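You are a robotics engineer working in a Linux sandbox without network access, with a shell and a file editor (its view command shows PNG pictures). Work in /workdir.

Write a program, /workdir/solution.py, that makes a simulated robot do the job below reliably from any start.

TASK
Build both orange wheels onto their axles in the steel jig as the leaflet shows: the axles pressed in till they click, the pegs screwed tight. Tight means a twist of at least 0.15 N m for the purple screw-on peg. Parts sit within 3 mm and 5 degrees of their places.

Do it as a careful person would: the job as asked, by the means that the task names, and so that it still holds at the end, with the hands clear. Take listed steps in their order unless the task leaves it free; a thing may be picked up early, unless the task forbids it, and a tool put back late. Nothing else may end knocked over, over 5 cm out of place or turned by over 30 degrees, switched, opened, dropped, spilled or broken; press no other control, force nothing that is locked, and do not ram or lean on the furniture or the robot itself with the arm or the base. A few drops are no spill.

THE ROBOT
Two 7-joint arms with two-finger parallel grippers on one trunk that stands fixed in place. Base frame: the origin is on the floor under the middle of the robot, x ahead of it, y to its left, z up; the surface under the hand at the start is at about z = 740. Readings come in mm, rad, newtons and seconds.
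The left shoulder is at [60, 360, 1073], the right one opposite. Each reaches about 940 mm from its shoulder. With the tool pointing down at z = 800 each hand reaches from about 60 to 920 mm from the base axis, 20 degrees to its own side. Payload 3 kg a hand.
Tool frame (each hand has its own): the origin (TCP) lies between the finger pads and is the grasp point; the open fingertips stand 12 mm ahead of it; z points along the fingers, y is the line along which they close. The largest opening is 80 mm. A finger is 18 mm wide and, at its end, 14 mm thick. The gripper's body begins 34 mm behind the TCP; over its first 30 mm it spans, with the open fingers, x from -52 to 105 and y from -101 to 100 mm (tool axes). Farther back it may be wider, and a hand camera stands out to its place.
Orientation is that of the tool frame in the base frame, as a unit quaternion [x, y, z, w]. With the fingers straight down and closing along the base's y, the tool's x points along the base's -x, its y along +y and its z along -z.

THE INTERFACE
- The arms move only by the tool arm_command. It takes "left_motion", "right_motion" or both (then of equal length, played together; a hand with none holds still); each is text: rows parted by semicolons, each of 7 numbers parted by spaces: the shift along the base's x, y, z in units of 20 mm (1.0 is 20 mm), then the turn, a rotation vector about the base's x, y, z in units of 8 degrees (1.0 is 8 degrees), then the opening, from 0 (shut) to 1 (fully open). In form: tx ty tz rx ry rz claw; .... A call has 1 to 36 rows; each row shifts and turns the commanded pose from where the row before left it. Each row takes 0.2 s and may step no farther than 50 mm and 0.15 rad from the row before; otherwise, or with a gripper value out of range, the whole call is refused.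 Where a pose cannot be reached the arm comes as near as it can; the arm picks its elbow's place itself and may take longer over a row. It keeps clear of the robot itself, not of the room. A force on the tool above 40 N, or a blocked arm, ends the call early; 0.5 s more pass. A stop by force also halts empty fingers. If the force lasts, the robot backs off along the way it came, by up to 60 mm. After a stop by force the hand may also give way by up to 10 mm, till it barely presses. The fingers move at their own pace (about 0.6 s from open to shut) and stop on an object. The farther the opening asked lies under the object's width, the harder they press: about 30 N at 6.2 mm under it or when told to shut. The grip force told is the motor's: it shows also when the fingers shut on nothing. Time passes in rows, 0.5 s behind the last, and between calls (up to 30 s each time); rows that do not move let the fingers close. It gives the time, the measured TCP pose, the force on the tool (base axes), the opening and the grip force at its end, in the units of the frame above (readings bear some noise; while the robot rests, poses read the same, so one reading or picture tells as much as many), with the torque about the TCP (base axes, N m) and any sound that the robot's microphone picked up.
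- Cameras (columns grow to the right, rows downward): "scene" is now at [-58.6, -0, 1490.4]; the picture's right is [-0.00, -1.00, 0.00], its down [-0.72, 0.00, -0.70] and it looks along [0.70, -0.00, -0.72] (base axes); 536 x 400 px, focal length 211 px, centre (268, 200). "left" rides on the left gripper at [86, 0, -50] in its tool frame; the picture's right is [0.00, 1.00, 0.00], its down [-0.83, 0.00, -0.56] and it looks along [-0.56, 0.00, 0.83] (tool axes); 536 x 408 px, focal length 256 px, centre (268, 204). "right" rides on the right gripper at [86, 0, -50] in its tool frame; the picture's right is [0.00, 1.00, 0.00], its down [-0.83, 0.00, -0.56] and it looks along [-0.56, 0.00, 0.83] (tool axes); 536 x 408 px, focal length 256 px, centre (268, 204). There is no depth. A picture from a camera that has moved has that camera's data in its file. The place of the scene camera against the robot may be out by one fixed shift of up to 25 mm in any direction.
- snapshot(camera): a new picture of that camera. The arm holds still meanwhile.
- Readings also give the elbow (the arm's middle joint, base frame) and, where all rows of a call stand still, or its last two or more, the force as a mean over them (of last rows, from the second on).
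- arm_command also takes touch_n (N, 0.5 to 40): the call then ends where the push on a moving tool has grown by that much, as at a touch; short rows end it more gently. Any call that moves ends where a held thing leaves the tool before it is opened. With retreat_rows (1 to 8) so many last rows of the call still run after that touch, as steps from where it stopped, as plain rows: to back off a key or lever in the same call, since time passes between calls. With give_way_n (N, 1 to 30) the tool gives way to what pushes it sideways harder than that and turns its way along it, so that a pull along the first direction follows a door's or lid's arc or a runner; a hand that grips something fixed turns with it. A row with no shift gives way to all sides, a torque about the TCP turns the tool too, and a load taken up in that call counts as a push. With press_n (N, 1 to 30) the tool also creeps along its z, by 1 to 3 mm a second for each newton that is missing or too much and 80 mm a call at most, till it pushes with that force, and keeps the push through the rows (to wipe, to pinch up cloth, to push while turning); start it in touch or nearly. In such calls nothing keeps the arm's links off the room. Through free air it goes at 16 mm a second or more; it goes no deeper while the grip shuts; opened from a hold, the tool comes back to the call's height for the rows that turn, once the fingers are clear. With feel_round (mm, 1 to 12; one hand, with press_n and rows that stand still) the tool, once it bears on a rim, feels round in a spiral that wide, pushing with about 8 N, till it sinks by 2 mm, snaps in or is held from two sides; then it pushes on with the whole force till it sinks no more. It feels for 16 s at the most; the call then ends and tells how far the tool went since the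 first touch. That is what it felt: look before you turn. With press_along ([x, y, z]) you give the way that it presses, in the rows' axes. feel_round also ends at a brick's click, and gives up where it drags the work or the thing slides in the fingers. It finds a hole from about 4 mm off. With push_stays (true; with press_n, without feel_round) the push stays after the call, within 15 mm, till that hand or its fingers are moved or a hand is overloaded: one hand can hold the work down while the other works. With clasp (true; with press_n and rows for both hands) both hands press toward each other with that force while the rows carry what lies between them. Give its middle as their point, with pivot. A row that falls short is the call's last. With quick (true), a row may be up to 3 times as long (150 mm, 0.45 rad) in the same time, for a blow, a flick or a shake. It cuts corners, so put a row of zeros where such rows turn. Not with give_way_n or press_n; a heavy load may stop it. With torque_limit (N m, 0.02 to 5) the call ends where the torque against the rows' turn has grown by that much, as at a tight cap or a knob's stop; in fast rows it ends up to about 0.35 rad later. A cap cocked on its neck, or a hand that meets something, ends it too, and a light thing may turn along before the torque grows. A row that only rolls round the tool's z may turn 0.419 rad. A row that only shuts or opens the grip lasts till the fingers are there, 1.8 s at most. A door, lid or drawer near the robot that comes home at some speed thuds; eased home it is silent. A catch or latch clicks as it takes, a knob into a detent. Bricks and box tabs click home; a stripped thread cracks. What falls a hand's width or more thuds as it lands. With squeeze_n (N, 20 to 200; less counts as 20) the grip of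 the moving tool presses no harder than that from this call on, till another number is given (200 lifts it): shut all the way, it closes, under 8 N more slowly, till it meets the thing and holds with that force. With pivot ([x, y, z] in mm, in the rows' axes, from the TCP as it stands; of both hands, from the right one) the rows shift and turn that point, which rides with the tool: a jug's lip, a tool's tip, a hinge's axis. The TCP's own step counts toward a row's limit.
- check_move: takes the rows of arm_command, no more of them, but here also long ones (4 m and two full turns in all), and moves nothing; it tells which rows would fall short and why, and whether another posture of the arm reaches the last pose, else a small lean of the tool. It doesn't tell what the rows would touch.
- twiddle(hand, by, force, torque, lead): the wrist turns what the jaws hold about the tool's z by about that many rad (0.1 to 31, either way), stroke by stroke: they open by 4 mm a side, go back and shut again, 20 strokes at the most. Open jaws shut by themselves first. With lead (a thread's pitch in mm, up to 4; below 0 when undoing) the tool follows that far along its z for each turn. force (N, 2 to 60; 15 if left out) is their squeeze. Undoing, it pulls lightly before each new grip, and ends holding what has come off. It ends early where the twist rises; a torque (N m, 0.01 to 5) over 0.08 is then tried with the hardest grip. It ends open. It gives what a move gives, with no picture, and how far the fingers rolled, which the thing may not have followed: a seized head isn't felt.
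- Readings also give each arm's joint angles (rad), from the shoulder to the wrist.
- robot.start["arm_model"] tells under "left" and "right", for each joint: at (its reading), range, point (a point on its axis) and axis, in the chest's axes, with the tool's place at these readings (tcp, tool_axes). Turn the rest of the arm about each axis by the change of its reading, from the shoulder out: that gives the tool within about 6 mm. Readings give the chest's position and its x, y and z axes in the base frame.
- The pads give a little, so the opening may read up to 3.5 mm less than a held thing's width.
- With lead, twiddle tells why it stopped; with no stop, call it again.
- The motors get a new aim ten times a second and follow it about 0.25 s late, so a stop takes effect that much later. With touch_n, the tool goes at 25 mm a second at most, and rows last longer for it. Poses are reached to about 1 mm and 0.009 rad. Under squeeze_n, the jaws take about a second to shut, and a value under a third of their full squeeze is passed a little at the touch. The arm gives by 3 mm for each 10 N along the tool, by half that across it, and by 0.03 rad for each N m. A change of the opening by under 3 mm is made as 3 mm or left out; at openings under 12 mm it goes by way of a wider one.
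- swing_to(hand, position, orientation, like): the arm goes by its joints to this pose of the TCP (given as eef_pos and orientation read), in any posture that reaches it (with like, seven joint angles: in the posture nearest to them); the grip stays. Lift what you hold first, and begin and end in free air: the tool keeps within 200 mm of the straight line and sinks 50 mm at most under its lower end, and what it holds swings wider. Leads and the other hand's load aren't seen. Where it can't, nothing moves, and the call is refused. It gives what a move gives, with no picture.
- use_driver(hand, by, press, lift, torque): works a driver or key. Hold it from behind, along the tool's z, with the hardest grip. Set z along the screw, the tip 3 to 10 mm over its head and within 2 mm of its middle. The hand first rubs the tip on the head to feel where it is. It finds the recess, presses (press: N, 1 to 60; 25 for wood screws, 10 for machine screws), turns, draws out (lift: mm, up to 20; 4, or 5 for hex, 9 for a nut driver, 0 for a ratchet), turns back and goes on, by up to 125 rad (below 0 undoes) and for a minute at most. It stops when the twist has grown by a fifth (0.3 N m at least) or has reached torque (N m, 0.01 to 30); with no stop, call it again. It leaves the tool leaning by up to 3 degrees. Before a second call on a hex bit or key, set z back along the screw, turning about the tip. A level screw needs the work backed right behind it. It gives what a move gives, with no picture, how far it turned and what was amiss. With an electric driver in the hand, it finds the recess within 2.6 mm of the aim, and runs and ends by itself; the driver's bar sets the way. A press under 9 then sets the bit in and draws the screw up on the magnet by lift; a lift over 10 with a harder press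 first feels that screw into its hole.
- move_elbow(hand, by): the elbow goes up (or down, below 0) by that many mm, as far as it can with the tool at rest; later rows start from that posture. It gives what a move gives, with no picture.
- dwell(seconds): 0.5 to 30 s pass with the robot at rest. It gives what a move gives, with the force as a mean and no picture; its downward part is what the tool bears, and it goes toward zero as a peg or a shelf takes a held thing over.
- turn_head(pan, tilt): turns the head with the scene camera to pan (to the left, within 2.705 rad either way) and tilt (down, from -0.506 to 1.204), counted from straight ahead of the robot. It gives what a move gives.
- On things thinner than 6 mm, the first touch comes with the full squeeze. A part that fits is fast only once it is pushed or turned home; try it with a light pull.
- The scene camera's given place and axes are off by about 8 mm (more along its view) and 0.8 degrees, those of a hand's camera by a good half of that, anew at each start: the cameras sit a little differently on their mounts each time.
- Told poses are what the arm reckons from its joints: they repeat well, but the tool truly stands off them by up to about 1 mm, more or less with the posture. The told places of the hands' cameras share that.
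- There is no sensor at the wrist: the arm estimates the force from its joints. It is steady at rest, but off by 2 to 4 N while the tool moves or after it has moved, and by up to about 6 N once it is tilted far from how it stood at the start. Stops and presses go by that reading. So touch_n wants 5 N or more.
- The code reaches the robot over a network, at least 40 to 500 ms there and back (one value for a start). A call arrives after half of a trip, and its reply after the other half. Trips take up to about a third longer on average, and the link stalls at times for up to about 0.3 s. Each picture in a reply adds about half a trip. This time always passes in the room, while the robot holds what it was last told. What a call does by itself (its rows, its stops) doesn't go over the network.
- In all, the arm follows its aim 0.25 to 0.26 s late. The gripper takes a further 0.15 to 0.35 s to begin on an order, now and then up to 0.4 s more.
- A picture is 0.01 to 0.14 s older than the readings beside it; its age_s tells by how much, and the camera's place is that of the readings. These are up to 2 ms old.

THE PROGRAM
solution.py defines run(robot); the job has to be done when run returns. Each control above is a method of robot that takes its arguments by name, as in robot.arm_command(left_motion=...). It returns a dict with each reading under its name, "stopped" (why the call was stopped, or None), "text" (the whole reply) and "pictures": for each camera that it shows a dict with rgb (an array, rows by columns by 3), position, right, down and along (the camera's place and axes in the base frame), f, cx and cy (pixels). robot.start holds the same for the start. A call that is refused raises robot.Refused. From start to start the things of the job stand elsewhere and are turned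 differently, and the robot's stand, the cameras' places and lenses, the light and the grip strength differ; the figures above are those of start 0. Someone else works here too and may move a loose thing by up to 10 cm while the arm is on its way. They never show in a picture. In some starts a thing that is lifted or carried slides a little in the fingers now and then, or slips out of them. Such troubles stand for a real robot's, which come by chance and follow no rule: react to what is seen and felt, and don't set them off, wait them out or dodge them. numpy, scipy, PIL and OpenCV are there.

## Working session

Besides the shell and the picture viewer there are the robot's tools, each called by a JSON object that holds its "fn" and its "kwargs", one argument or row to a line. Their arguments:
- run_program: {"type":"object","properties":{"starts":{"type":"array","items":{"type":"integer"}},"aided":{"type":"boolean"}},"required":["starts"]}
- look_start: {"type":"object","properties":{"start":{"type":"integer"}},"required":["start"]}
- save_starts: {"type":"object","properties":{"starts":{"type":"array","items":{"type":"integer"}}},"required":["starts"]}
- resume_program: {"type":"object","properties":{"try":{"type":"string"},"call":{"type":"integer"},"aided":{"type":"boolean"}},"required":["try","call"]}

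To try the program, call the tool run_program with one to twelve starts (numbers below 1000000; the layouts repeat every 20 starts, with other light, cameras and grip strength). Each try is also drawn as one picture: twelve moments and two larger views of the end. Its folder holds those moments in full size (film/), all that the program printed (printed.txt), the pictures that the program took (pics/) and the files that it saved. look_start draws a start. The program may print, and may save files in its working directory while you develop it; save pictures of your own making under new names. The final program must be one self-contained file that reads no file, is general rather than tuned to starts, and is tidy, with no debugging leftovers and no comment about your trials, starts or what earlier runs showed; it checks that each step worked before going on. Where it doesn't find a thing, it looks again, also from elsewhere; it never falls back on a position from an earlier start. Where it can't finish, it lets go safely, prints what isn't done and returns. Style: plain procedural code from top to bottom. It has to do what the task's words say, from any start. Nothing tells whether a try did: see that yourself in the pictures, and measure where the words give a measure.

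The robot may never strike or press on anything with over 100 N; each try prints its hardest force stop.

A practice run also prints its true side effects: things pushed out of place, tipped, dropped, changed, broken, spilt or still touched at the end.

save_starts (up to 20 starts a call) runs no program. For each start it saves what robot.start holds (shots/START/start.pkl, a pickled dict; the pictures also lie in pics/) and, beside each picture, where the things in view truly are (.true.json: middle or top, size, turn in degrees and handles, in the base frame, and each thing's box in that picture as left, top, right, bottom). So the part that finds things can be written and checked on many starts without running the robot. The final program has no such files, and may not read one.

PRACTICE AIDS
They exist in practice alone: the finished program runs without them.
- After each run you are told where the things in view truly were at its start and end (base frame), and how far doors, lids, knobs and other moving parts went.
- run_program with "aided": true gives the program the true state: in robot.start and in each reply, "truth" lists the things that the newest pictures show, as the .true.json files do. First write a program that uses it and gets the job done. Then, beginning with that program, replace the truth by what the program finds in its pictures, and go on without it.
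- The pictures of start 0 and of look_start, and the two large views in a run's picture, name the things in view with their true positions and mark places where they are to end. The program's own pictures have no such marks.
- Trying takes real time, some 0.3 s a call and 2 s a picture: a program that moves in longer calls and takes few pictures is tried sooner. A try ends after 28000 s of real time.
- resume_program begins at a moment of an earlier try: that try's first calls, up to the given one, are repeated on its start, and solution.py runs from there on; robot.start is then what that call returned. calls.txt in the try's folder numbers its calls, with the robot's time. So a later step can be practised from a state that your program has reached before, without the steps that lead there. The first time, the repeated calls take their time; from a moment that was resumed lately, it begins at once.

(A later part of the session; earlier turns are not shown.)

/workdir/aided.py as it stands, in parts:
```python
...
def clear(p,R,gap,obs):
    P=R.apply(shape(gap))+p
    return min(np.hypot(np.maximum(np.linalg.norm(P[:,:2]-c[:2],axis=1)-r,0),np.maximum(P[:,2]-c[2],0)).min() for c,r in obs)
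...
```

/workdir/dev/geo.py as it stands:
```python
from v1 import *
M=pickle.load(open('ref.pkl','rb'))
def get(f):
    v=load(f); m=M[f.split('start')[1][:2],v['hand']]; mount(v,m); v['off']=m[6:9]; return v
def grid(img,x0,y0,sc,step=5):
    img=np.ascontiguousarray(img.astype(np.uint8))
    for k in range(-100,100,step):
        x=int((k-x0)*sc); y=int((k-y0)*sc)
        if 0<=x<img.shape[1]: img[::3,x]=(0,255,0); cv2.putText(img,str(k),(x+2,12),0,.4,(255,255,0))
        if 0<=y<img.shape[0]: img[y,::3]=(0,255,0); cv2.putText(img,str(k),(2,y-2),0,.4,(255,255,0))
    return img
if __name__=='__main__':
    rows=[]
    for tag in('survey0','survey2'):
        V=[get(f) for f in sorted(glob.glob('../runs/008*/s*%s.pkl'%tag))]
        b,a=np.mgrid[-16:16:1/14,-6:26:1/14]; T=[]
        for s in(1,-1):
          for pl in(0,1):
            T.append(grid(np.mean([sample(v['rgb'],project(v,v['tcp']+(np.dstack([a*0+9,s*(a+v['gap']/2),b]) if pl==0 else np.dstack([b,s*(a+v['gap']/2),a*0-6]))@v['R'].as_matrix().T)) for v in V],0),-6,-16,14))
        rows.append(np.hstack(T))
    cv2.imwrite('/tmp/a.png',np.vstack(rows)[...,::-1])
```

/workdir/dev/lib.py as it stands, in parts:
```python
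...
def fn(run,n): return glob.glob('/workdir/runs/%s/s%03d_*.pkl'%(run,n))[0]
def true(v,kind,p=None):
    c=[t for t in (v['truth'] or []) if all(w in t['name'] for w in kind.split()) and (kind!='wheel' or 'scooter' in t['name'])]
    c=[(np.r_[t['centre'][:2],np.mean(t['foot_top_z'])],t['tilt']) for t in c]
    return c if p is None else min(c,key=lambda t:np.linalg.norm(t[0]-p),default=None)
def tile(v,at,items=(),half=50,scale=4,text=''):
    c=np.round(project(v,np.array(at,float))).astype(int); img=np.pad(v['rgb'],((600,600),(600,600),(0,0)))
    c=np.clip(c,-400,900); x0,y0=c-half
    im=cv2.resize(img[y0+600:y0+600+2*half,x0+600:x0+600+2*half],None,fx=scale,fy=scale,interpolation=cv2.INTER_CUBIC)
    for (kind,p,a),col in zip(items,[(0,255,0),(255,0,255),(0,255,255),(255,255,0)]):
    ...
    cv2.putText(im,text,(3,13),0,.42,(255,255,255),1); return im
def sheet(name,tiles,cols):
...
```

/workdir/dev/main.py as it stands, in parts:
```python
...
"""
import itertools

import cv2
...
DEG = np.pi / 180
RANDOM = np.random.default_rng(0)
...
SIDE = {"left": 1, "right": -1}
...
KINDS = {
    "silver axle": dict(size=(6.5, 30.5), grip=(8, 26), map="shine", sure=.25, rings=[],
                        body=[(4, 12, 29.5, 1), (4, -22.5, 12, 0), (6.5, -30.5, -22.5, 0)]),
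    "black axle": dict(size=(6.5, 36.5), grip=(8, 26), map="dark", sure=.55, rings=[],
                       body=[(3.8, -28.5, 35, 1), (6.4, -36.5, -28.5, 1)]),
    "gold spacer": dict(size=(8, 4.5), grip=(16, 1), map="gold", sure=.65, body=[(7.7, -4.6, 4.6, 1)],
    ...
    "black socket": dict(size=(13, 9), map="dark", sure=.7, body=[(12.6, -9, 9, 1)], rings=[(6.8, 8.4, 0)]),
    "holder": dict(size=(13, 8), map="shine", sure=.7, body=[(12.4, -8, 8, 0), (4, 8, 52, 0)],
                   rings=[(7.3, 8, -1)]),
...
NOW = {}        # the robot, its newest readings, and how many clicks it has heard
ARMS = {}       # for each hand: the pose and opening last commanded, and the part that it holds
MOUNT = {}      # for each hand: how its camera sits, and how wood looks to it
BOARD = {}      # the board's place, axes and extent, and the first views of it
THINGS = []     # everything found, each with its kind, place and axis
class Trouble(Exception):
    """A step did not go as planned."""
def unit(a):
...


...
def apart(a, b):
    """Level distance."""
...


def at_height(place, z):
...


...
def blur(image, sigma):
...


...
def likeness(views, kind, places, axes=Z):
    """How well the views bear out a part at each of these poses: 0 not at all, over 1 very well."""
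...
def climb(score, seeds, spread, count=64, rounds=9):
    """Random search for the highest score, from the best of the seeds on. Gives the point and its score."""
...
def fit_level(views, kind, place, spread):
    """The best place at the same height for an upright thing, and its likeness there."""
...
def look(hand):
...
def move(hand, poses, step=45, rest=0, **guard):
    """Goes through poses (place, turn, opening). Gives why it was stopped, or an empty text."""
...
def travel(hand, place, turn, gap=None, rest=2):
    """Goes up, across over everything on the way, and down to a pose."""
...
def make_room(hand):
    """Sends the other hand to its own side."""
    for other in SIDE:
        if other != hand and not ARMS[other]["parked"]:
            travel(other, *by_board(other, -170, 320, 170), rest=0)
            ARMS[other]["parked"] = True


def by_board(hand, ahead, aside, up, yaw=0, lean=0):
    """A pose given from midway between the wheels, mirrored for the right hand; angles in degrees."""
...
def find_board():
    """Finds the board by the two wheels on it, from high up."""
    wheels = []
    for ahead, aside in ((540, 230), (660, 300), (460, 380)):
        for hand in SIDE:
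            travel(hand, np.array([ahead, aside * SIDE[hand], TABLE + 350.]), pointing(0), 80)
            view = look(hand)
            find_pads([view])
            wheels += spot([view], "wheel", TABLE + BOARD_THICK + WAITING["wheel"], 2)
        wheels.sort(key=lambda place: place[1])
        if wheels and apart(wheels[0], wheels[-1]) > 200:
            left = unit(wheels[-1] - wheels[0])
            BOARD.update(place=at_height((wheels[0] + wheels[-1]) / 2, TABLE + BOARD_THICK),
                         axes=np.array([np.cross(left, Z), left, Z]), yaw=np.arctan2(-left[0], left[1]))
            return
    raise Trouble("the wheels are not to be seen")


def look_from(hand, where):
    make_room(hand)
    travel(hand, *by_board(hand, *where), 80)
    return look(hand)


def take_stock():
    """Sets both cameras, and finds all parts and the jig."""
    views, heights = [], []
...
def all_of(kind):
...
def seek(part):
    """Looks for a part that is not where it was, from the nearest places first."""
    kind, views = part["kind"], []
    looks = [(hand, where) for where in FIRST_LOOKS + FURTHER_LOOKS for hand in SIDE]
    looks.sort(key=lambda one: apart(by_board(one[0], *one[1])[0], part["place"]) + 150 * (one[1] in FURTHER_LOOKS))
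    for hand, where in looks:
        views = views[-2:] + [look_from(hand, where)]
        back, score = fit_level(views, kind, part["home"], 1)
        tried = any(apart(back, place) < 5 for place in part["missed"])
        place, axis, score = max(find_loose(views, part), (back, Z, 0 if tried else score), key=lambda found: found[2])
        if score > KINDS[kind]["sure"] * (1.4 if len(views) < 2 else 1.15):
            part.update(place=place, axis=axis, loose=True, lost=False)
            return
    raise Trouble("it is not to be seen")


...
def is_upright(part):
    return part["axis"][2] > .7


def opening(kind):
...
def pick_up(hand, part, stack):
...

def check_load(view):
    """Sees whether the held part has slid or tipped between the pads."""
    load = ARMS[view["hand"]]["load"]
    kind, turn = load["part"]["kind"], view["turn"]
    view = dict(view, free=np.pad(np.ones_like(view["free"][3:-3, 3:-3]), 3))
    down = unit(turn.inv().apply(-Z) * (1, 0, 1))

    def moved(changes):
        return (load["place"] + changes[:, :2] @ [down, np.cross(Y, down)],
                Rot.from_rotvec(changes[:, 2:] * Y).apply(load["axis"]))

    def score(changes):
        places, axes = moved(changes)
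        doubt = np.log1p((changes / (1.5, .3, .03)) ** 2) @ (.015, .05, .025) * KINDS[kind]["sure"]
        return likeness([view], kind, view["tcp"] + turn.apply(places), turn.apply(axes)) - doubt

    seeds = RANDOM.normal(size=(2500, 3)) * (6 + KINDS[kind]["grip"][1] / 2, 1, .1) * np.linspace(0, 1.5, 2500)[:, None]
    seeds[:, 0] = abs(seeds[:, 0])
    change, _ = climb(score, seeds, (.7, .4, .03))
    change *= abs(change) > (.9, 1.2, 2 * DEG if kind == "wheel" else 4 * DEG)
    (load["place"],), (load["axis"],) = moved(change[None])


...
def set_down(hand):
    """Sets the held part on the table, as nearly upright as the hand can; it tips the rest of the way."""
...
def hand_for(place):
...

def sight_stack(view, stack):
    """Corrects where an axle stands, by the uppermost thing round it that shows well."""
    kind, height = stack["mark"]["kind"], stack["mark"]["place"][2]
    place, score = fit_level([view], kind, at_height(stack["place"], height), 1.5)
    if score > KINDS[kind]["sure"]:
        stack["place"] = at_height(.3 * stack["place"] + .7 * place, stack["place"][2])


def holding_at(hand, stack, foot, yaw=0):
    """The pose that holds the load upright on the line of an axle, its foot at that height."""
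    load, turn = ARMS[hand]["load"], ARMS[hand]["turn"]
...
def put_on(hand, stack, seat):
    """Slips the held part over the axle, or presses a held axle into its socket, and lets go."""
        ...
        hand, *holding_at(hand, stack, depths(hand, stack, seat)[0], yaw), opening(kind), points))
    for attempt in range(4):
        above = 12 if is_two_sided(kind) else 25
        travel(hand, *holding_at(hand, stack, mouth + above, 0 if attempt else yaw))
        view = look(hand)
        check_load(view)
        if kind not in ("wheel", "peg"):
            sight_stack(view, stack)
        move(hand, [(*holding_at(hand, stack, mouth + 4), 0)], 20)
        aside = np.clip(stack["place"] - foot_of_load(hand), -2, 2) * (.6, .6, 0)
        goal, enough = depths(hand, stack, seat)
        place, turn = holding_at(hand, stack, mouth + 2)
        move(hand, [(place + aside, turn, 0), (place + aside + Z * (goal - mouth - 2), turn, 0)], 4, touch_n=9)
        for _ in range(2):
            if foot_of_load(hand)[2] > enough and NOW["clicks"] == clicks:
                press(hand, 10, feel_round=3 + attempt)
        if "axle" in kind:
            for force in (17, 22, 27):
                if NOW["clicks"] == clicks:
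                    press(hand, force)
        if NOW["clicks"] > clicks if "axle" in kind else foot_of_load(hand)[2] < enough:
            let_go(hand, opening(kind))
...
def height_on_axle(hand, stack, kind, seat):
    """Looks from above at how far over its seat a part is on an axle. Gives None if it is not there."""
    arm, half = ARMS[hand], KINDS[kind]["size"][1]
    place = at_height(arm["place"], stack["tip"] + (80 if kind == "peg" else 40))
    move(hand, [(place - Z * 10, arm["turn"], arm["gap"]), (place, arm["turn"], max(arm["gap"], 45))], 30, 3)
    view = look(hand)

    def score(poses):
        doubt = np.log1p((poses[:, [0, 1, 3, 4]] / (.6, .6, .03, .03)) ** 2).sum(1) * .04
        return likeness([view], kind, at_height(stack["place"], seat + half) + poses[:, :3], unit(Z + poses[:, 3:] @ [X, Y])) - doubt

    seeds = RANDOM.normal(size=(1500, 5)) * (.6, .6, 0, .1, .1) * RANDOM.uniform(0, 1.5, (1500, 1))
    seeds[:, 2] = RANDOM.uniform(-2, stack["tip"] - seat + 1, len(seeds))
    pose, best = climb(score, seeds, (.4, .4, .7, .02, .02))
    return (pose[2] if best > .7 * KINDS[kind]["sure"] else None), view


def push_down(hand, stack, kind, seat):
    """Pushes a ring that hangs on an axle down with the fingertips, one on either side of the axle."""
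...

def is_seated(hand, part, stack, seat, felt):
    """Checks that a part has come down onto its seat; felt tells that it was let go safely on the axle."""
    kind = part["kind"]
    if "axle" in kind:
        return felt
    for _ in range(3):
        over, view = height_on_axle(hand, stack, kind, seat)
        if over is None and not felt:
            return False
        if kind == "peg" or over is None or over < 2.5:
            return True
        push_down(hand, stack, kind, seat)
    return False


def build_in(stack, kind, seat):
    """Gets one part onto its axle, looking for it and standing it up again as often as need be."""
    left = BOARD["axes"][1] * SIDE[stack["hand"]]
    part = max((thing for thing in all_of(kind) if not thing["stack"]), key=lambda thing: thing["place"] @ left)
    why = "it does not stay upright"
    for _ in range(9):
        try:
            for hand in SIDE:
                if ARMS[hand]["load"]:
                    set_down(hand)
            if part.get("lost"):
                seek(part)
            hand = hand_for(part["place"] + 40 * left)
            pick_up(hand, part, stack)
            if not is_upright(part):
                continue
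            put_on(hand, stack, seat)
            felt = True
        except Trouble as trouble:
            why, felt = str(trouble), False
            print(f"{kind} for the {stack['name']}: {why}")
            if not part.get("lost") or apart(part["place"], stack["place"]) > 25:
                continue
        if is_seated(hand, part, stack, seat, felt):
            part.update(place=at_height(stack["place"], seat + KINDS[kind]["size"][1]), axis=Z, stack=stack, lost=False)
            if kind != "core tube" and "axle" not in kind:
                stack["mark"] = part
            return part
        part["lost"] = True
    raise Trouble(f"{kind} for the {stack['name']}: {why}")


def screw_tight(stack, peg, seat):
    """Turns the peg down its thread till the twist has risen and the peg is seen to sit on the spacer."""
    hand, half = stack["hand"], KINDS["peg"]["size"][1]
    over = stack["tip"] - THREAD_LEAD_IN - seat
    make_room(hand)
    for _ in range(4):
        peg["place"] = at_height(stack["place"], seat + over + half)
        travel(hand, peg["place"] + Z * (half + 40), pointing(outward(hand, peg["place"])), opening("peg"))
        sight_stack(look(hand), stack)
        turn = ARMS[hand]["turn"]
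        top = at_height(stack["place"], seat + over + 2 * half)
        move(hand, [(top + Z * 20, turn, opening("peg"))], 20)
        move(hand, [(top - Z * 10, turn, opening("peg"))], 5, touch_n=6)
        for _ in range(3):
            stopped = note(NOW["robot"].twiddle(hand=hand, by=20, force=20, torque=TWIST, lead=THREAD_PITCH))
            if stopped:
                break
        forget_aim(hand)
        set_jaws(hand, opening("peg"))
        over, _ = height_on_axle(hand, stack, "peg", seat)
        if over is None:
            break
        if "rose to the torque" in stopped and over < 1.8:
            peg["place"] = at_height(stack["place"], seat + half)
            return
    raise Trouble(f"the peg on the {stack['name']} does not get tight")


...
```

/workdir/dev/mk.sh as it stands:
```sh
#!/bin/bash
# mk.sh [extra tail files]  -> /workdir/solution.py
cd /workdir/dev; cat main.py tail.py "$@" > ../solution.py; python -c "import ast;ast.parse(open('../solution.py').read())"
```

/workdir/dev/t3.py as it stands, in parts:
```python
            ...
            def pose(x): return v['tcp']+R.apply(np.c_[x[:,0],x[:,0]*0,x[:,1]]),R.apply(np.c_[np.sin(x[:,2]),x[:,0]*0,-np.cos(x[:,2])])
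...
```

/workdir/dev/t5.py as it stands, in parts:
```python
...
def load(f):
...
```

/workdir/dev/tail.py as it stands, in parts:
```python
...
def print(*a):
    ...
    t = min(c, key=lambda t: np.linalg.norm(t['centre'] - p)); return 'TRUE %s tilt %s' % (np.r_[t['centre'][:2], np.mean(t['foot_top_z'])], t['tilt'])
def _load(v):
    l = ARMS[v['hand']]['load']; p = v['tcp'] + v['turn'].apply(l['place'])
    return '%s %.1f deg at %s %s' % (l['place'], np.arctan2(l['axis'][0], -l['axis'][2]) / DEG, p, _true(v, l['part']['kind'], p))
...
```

```bash
cd /workdir/dev; export OMP_NUM_THREADS=1 OPENBLAS_NUM_THREADS=1; cat > t6.py <<'E'
from t5 import *
def two(run):
    for k in(NOW,ARMS,MOUNT,BOARD,THINGS): k.clear()
    F=sorted(glob.glob(run+'/s*.pkl')); Q=[F[i] for i in(0,1,0,3,4,5,6,1,7,8,9,10)]
    main.travel=lambda *a,**k:None; main.make_room=lambda h:None; main.look=lambda h:load(Q.pop(0))
    find_board(); take_stock()
    st=dict(ARMS={},MOUNT=MOUNT,THINGS=THINGS,BOARD={k:v for k,v in BOARD.items() if k!='views'})
    for f in F:
        d=pickle.load(open(f,'rb')); d['state']=st; pickle.dump(d,open(f,'wb'))
if __name__=='__main__':
    from multiprocessing import Pool
    Pool(2).map(two,sorted(glob.glob('../runs/008*')))
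E
python t6.py; ls ../runs/008_start22 | head -30 | tr '\n' ' '; ls ../runs/008*/*lost* ../runs/008*/*lying*
```

```text
calls.txt film film.png log.txt pics printed.txt s001_high.pkl s002_high.pkl s003_scene.pkl s004_survey0.pkl s005_survey1.pkl s006_survey2.pkl s007_survey3.pkl s008_survey0.pkl s009_survey1.pkl s010_survey2.pkl s011_survey3.pkl s012_silver_far.pkl s013_silver_above.pkl s014_silver_grip.pkl s015_silver_over.pkl s016_silver_done.pkl s017_black_far.pkl s018_black_above.pkl s019_black_grip.pkl s020_black_over.pkl s021_black_done.pkl s022_gold_far.pkl s023_gold_above.pkl s024_gold_grip.pkl ../runs/008_start23/s092_peg_lost.pkl
../runs/008_start26/s093_lying.pkl
../runs/008_start26/s094_lying.pkl
../runs/008_start26/s095_lying.pkl
../runs/008_start26/s096_lying.pkl
../runs/008_start32/s067_scooter_lost.pkl
../runs/008_start32/s088_lying.pkl
../runs/008_start32/s089_lying.pkl
../runs/008_start32/s090_lying.pkl
../runs/008_start32/s091_lying.pkl
../runs/008_start33/s045_bearing_lost.pkl
../runs/008_start33/s065_scooter_lost.pkl
../runs/008_start33/s088_lying.pkl
../runs/008_start33/s089_lying.pkl
../runs/008_start33/s090_lying.pkl
../runs/008_start33/s091_lying.pkl
../runs/008_start35/s062_scooter_lost.pkl
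../runs/008_start35/s094_peg_lost.pkl
../runs/008_start35/s095_lying.pkl
../runs/008_start35/s096_lying.pkl
../runs/008_start35/s097_lying.pkl
../runs/008_start35/s098_lying.pkl
../runs/008_start37/s016_silver_lost.pkl
../runs/008_start37/s084_lying.pkl
../runs/008_start37/s085_lying.pkl
../runs/008_start37/s086_lying.pkl
../runs/008_start37/s087_lying.pkl
```

```bash
cd /workdir/dev; export OMP_NUM_THREADS=1 OPENBLAS_NUM_THREADS=1; python - <<'E'
from lib import *
F=sorted(glob.glob('../runs/008*/s01*_silver_over.pkl'))+[fn('010_start%d'%s,14) for s in(40,45,49,52)]+['../runs/008_start37/s016_silver_lost.pkl']
T=[]
for f in F:
    v=load(f); t=true(v,'silver axle',v['tcp'])
    if t is None: print(f,'none'); continue
    p=t[0]; sl=np.arange(-22,23,2.)
    o=[]
    for body,free in(([(4, 12, 29.5, 1), (4, -22.5, 12, 0), (6.5, -30.5, -22.5, 0)],1),([(4, -22.5, -5, 0), (6.5, -30.5, -22.5, 0)],1)):
        KINDS['silver axle']['body']=body
        g=np.array(list(itertools.product(sl,np.linspace(-1,1,5),np.linspace(-1,1,7),np.linspace(-1,1,5))))
        s=likeness([v],'silver axle',p+np.c_[g[:,1],g[:,2],g[:,3]-g[:,0]]).reshape(len(sl),-1).max(1)
        o.append('%.2f %.2f'%(s[10:13].max(),np.r_[s[:9],s[14:]].max()))
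    print(f[8:19],(v['tcp']-p),t[1],o)
    T.append(tile(v,p-Z*10,half=70,scale=1.5,text=f[17:19]))
sheet('a1',T,6)
E
```

```text
008_start22 [ 0.1 -0.3 17.6] 0 ['0.40 0.26', '0.20 0.25']
008_start23 [ 0.  -0.2 36.6] 1 ['0.34 0.29', '0.24 0.15']
008_start24 [ 0.  -0.2 16.9] 0 ['0.53 0.43', '0.21 0.25']
008_start26 [ 0.6  0.2 16.7] 0 ['0.57 0.24', '0.20 0.27']
008_start27 [ 1.   0.3 17.2] 0 ['0.32 0.46', '0.16 0.29']
008_start28 [ 0.5 -0.9 17.2] 0 ['0.45 0.34', '0.22 0.28']
008_start29 [-0.9 -0.3 16.6] 0 ['0.17 0.21', '0.17 0.27']
008_start31 [ 0.4  0.6 16.1] 0 ['0.52 0.23', '0.22 0.25']
008_start32 [ 0.  -0.8 17.3] 0 ['0.26 0.34', '0.24 0.22']
008_start33 [-0.2 -0.1 16.4] 0 ['0.46 0.48', '0.17 0.28']
008_start35 [ 0.5 -0.2 16.9] 0 ['0.44 0.20', '0.18 0.26']
008_start37 [-28.5  47.8  70.5] 0 ['0.44 0.38', '0.27 0.20']
/runs/010_s [ 0.4 -0.4 10.1] 0 ['0.24 0.38', '0.22 0.11']
/runs/010_s [-0.7 -0.7  9.7] 0 ['0.02 0.25', '0.31 0.18']
/runs/010_s [-1.5  0.9 10.3] 0 ['0.11 0.29', '0.26 0.13']
/runs/010_s [ 0.7 -0.4 10.4] 0 ['0.11 0.28', '0.30 0.16']
008_start37 [-26.7  43.9 177.6] 0 ['0.28 0.36', '0.18 0.17']
```

View /workdir/pics/a1.png

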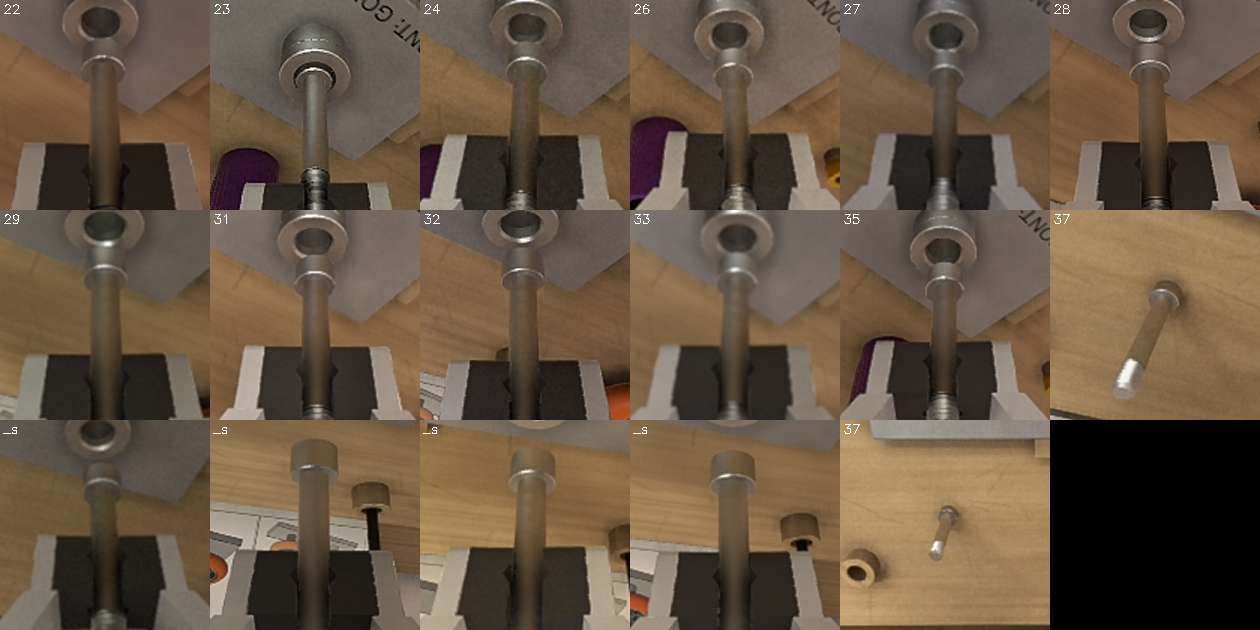

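```bash
cd /workdir/dev; cat > ed.py <<'E'
S=open('/workdir/dev/main.py').read()
def rep(a,b,n=1):
    global S
    assert S.count(a)==n,(S.count(a),a); S=S.replace(a,b)
def fun(name,new):
    global S
    i=S.index('\ndef %s('%name)+1; j=S.find('\n\n\n',i); j=len(S) if j<0 else j+1
    S=S[:i]+(new.strip('\n')+'\n'+S[j:] if new else S[j+2:])
def save():
    import ast; ast.parse(S); open('/workdir/dev/main.py','w').write(S)
E
cp main.py main_010.py; python - <<'E'
from ed import *
rep('''    "holder": dict(''','''    "filled socket": dict(size=(13, 9), map="shine", sure=.2, body=[(12.6, -9, 9, 0), (3.9, 12, 60, 0)],
                          rings=[(6.6, 9.3, 0)]),
    "holder": dict(''')
fun('check_load','''
def check_load(view, knocked):
    """Sees whether the held part has slid between the pads and, if it is large or was knocked, tipped."""
    load = ARMS[view["hand"]]["load"]
    kind, turn = load["part"]["kind"], view["turn"]
    view = dict(view, free=np.pad(np.ones_like(view["free"][3:-3, 3:-3]), 3))
    down = unit(turn.inv().apply(-Z) * (1, 0, 1))
    ways = np.ones(3) if knocked or kind in ("wheel", "peg") else X

    def moved(changes):
        return (load["place"] + changes[:, :2] @ [down, np.cross(Y, down)],
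                Rot.from_rotvec(changes[:, 2:] * Y).apply(load["axis"]))

    def score(changes):
        places, axes = moved(changes * ways)
        doubt = np.log1p((changes / (1.5, .3, .03)) ** 2) @ (.015, .05, .025) * KINDS[kind]["sure"]
        return likeness([view], kind, view["tcp"] + turn.apply(places), turn.apply(axes)) - doubt

    seeds = RANDOM.normal(size=(2500, 3)) * (6 + KINDS[kind]["grip"][1] / 2, 1, .1) * np.linspace(0, 1.5, 2500)[:, None]
    seeds[:, 0] = abs(seeds[:, 0])
    change, _ = climb(score, seeds * ways, (.7, .4, .03))
    change *= ways * (abs(change) > (.9, 1.2, 2 * DEG if kind == "wheel" else 4 * DEG))
    (load["place"],), (load["axis"],) = moved(change[None])
''')
fun('sight_stack','''
def sight_stack(view, stack):
    """Corrects where an axle stands, by the uppermost thing round it that shows well."""
    kind, height = stack["mark"]["kind"], stack["mark"]["place"][2]
    if kind == "silver socket" and stack["done"]:
        kind = "filled socket"
    place, score = fit_level([view], kind, at_height(stack["place"], height), 1.5)
    if score > KINDS[kind]["sure"] and apart(place, stack["place"]) < 4:
        stack["place"] = at_height(.2 * stack["place"] + .8 * place, stack["place"][2])
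''')
rep('''        check_load(view)
''','''        if kind != "silver axle":       # it mirrors what is round it, and is placed by touch alone
            check_load(view, attempt > 0)
''')
rep('''        move(hand, [(*holding_at(hand, stack, mouth + 4), 0)], 20)
''','''        near = mouth + (20 if "axle" in kind else 4)
        move(hand, [(*holding_at(hand, stack, near), 0)], 20)
''')
rep('''        place, turn = holding_at(hand, stack, mouth + 2)
        move(hand, [(place + aside, turn, 0), (place + aside + Z * (goal - mouth - 2), turn, 0)], 4, touch_n=9)
''','''        place, turn = holding_at(hand, stack, near)
        move(hand, [(place + aside - Z * down, turn, 0) for down in (2, near - goal)], 4, touch_n=9)
''')
rep('''    return (pose[2] if best > .7 * KINDS[kind]["sure"] else None), view''','''    return pose[2] if best > .7 * KINDS[kind]["sure"] else None''')
rep('''over, _ = height_on_axle''','''over = height_on_axle''')
fun('is_seated','''
def is_seated(hand, part, stack, seat, felt):
    """Checks that a part has come down onto its seat; felt tells that it was let go safely on the axle."""
    kind = part["kind"]
    if "axle" in kind:
        return felt
    for limit in (2.5, 3.5, 6):
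        over = height_on_axle(hand, stack, kind, seat)
        if over is None:
            return felt
        if kind == "peg" or over < limit:
            return True
        push_down(hand, stack, kind, seat)
    part.update(place=at_height(stack["place"], seat + over + KINDS[kind]["size"][1]), axis=Z, loose=True, lost=False)
    return False
''')
rep('''            return part
        part["lost"] = True
''','''            return part
''')
rep('''        try:
            for hand in SIDE:
                if ARMS[hand]["load"]:
                    set_down(hand)
            if part.get("lost"):
                seek(part)
            hand = hand_for(part["place"] + 40 * left)
            pick_up(hand, part, stack)
            if not is_upright(part):
                continue
''','''        if part.get("lost"):
            seek(part)
        try:
            if not ARMS[hand]["load"]:
                hand = hand_for(part["place"] + 40 * left)
                pick_up(hand, part, stack)
                fresh = True
''') if 0 else None
rep('''170), rest=0)''','''170), rest=1)''')
fun('build_in','''
def build_in(stack, kind, seat):
    """Gets one part onto its axle, looking for it and standing it up again as often as need be."""
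    left = BOARD["axes"][1] * SIDE[stack["hand"]]
    part = max((thing for thing in all_of(kind) if not thing["stack"]), key=lambda thing: thing["place"] @ left)
    hand = stack["hand"]
    for _ in range(14):
        if part.get("lost"):
            seek(part)
        try:
            if ARMS[hand]["load"]:
                set_down(hand)
                continue
            hand = hand_for(part["place"] + 40 * left)
            pick_up(hand, part, stack)
            if not is_upright(part):
                continue
            put_on(hand, stack, seat)
            felt = True
        except Trouble as trouble:
            print(f"The {kind} for the {stack['name']}: {trouble}.")
            if not part.get("lost") or apart(part["place"], stack["place"]) > 25:
                continue
            felt = False
        if is_seated(hand, part, stack, seat, felt):
            part.update(place=at_height(stack["place"], seat + KINDS[kind]["size"][1]), axis=Z, stack=stack, lost=False)
            if kind != "core tube" and "axle" not in kind:
                stack["mark"] = part
            return part
    raise Trouble(f"the {kind} does not get onto the {stack['name']}")
''')
rep('''    raise Trouble("it is not to be seen")''','''    raise Trouble(f"the {kind} is not to be seen")''')
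fun('look_from','''
def look_from(hand, where):
    """A view from that pose, or from as near to it as the arm gets."""
    make_room(hand)
    with contextlib.suppress(Trouble):
        travel(hand, *by_board(hand, *where), 80)
    return look(hand)
''')
rep('import itertools\n','import contextlib\nimport itertools\n')
save()
E
sed -i 's/^def _load(v):/def _load(v, k=0):/' tail.py
export OMP_NUM_THREADS=1 OPENBLAS_NUM_THREADS=1; python - <<'E'
from lib import *
from geo2 import board
F=sorted(glob.glob('../runs/008*/s02*_gold_over.pkl'))+[fn('010_start%d'%s,18+(s==52)) for s in(40,45,49,52)]
for f in F:
    v=load(f); p=true(v,'silver axle',v['tcp'])[0]; p=at_height(p,BOARD['place'][2]+21)
    q,s=fit_level([v],'filled socket',p+[1,1,0],1.5); print(f[-28:],q-p,'%.2f'%s)
E
```

```text
8_start22/s025_gold_over.pkl [-0.7 -0.5  0. ] 0.25
8_start23/s027_gold_over.pkl [0.8 0.5 0. ] 0.25
8_start24/s025_gold_over.pkl [-0.9 -0.6  0. ] 0.24
8_start26/s025_gold_over.pkl [1.1 0.2 0. ] 0.23
8_start27/s025_gold_over.pkl [-1.3 -0.4  0. ] 0.19
8_start28/s025_gold_over.pkl [-0.2 -0.9  0. ] 0.27
8_start29/s025_gold_over.pkl [-0.7 -0.3  0. ] 0.20
8_start31/s025_gold_over.pkl [0.4 0.1 0. ] 0.24
8_start32/s025_gold_over.pkl [ 0.3 -0.3  0. ] 0.27
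8_start33/s025_gold_over.pkl [-1.  -0.6  0. ] 0.20
8_start35/s027_gold_over.pkl [0.9 0.3 0. ] 0.23
8_start37/s025_gold_over.pkl [0.  0.1 0. ] 0.00
s/010_start40/s018_puton.pkl [-0.2  1.8  0. ] 0.24
s/010_start45/s018_puton.pkl [1.2 0.4 0. ] 0.22
s/010_start49/s018_puton.pkl [-1.1  0.6  0. ] 0.20
s/010_start52/s019_puton.pkl [-0. -0.  0.] 0.25
```

```bash
cd /workdir/dev; export OMP_NUM_THREADS=1 OPENBLAS_NUM_THREADS=1; cat > t7.py <<'E'
from lib import *
def edge(v,sig,a,b,chroma=1):
    logs=np.log(blur(v['rgb'].astype(np.float32),sig)+12); m=logs.mean(2,keepdims=True); logs=m+chroma*(logs-m)
    across, down = cv2.Scharr(logs, -1, 1, 0) / 32, cv2.Scharr(logs, -1, 0, 1) / 32
    raw=(across ** 2 + down ** 2).sum(2); slope = np.sqrt(raw + a ** 2)
    v["edge"] = np.dstack([(across ** 2 - down ** 2).sum(2), 2 * (across * down).sum(2)])/(slope * (slope + b))[..., None]
    return np.sqrt(np.median(raw))
P=[(.7,.04,.15),(.7,.02,.03),(1.,.015,.015),(1.,.02,.02,2)]
if __name__=='__main__':
  F=sorted(glob.glob('../runs/008*/s02*_gold_over.pkl'))[:-1]+[fn('010_start%d'%s,18+(s==52)) for s in(40,45,49,52)]
  for f in F:
    v=load(f); p=true(v,'silver axle',v['tcp'])[0]; p=at_height(p,BOARD['place'][2]+21); o=[]
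    for par in P:
        m=edge(v,*par); q,s=fit_level([v],'filled socket',p+[1,1,0],1.5); o.append('%s %.2f (%.3f)'%((q-p)[:2],s,m))
    print(f[-22:-15],*o)
  F=sorted(glob.glob('../runs/008*/s01*_silver_over.pkl'))+[fn('010_start%d'%s,14) for s in(40,45,49,52)]+['../runs/008_start37/s016_silver_lost.pkl']
  KINDS['silver axle']['body']=[(4, -22.5, -5, 0), (6.5, -30.5, -22.5, 0)]
  for f in F:
    v=load(f); p=true(v,'silver axle',v['tcp'])[0]; sl=np.arange(-22,23,2.); o=[]
    for par in P:
        edge(v,*par)
        g=np.array(list(itertools.product(sl,np.linspace(-1,1,3),np.linspace(-1,1,7),np.linspace(-1,1,5))))
        s=likeness([v],'silver axle',p+np.c_[g[:,1],g[:,2],g[:,3]-g[:,0]]).reshape(len(sl),-1).max(1)
        o.append('%.2f %.2f |'%(s[10:13].max(),np.r_[s[:9],s[14:]].max()))
    print(f[-24:-17],*o)
E
python t7.py
```

```text
t22/s02 [-0.7 -0.5] 0.25 (0.014) [-0.7 -0.6] 0.43 (0.014) [-0.9 -0.8] 0.45 (0.012) [-0.9 -0.7] 0.45 (0.014)
t23/s02 [-0.5 -0.7] 0.25 (0.022) [0.7 0.6] 0.42 (0.022) [0.8 0.6] 0.45 (0.018) [0.8 0.5] 0.45 (0.020)
t24/s02 [-0.4 -0.2] 0.24 (0.024) [-0.3 -0.1] 0.39 (0.024) [-1.1 -0.7] 0.42 (0.019) [-0.4 -0.2] 0.43 (0.023)
t26/s02 [-0.3 -1.1] 0.23 (0.022) [1.1 0.2] 0.42 (0.022) [1.2 0.2] 0.45 (0.018) [1.2 0.2] 0.44 (0.020)
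t27/s02 [0.4 0.8] 0.18 (0.019) [1.1 1.8] 0.35 (0.019) [1.2 2. ] 0.38 (0.016) [0.8 0.9] 0.38 (0.018)
t28/s02 [-0.3 -1. ] 0.27 (0.016) [-0.2 -0.9] 0.44 (0.016) [-0.4 -1.2] 0.47 (0.014) [-0.4 -1.2] 0.46 (0.015)
t29/s02 [-0.6 -0.3] 0.20 (0.016) [-0.6 -0.3] 0.35 (0.016) [1.1 0.5] 0.36 (0.014) [1.1 0.5] 0.38 (0.015)
t31/s02 [0.4 0.1] 0.24 (0.017) [0.4 0. ] 0.41 (0.017) [0.4 0. ] 0.41 (0.015) [0.4 0.1] 0.42 (0.016)
t32/s02 [ 0.3 -0.2] 0.27 (0.019) [ 0.4 -0.2] 0.46 (0.019) [ 0.2 -0.3] 0.49 (0.016) [ 0.3 -0.3] 0.49 (0.018)
t33/s02 [-1.  -0.6] 0.20 (0.014) [-1.  -0.7] 0.39 (0.014) [-1.  -0.7] 0.42 (0.013) [-1.  -0.6] 0.41 (0.014)
t35/s02 [0.9 0.3] 0.23 (0.016) [0.9 0.4] 0.41 (0.016) [1.  0.4] 0.43 (0.014) [1.  0.4] 0.43 (0.016)
start40 [-0.2  1.8] 0.24 (0.018) [0.  1.8] 0.42 (0.018) [0.  1.8] 0.44 (0.016) [0.  1.8] 0.44 (0.018)
start45 [1.2 0.4] 0.22 (0.018) [1.2 0.3] 0.40 (0.018) [1.2 0.3] 0.44 (0.016) [1.2 0.3] 0.44 (0.018)
start49 [-1.1  0.6] 0.20 (0.022) [-1.2  0.3] 0.37 (0.022) [-1.5  0.2] 0.43 (0.018) [-1.3  0.1] 0.43 (0.021)
start52 [-0. -0.] 0.25 (0.017) [-0.2 -0. ] 0.43 (0.017) [ 1.6 -0.2] 0.46 (0.015) [ 1.5 -0.2] 0.47 (0.017)
t22/s01 0.20 0.25 | 0.34 0.30 | 0.34 0.31 | 0.32 0.31 |
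t23/s01 0.24 0.15 | 0.28 0.22 | 0.29 0.24 | 0.28 0.23 |
t24/s01 0.21 0.25 | 0.34 0.33 | 0.34 0.40 | 0.32 0.39 |
t26/s01 0.20 0.27 | 0.32 0.37 | 0.30 0.39 | 0.29 0.39 |
t27/s01 0.16 0.28 | 0.28 0.39 | 0.28 0.44 | 0.26 0.43 |
t28/s01 0.22 0.28 | 0.35 0.38 | 0.34 0.41 | 0.33 0.40 |
t29/s01 0.17 0.27 | 0.29 0.39 | 0.28 0.42 | 0.26 0.41 |
t31/s01 0.22 0.25 | 0.35 0.34 | 0.35 0.38 | 0.32 0.36 |
t32/s01 0.24 0.22 | 0.39 0.28 | 0.40 0.27 | 0.38 0.27 |
t33/s01 0.16 0.28 | 0.29 0.38 | 0.30 0.42 | 0.27 0.41 |
t35/s01 0.18 0.26 | 0.30 0.35 | 0.31 0.38 | 0.30 0.38 |
t37/s01 0.27 0.20 | 0.45 0.32 | 0.46 0.35 | 0.46 0.35 |
0_start 0.22 0.11 | 0.40 0.19 | 0.44 0.22 | 0.40 0.19 |
0_start 0.31 0.18 | 0.50 0.28 | 0.52 0.31 | 0.53 0.29 |
0_start 0.26 0.13 | 0.45 0.23 | 0.47 0.26 | 0.48 0.25 |
0_start 0.30 0.16 | 0.52 0.30 | 0.55 0.33 | 0.55 0.30 |
t37/s01 0.18 0.17 | 0.29 0.27 | 0.30 0.28 | 0.33 0.31 |
```

```bash
cd /workdir/dev; python - <<'E'
from ed import *
rep('''    "filled socket": dict(size=(13, 9), map="shine", sure=.2, body=[(12.6, -9, 9, 0), (3.9, 12, 60, 0)],
                          rings=[(6.6, 9.3, 0)]),
''','')
rep('''    if kind == "silver socket" and stack["done"]:
        kind = "filled socket"
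''','')
rep('.2 * stack["place"] + .8 * place','.3 * stack["place"] + .7 * place')
save()
E
./mk.sh
```

```text
(no output)
```

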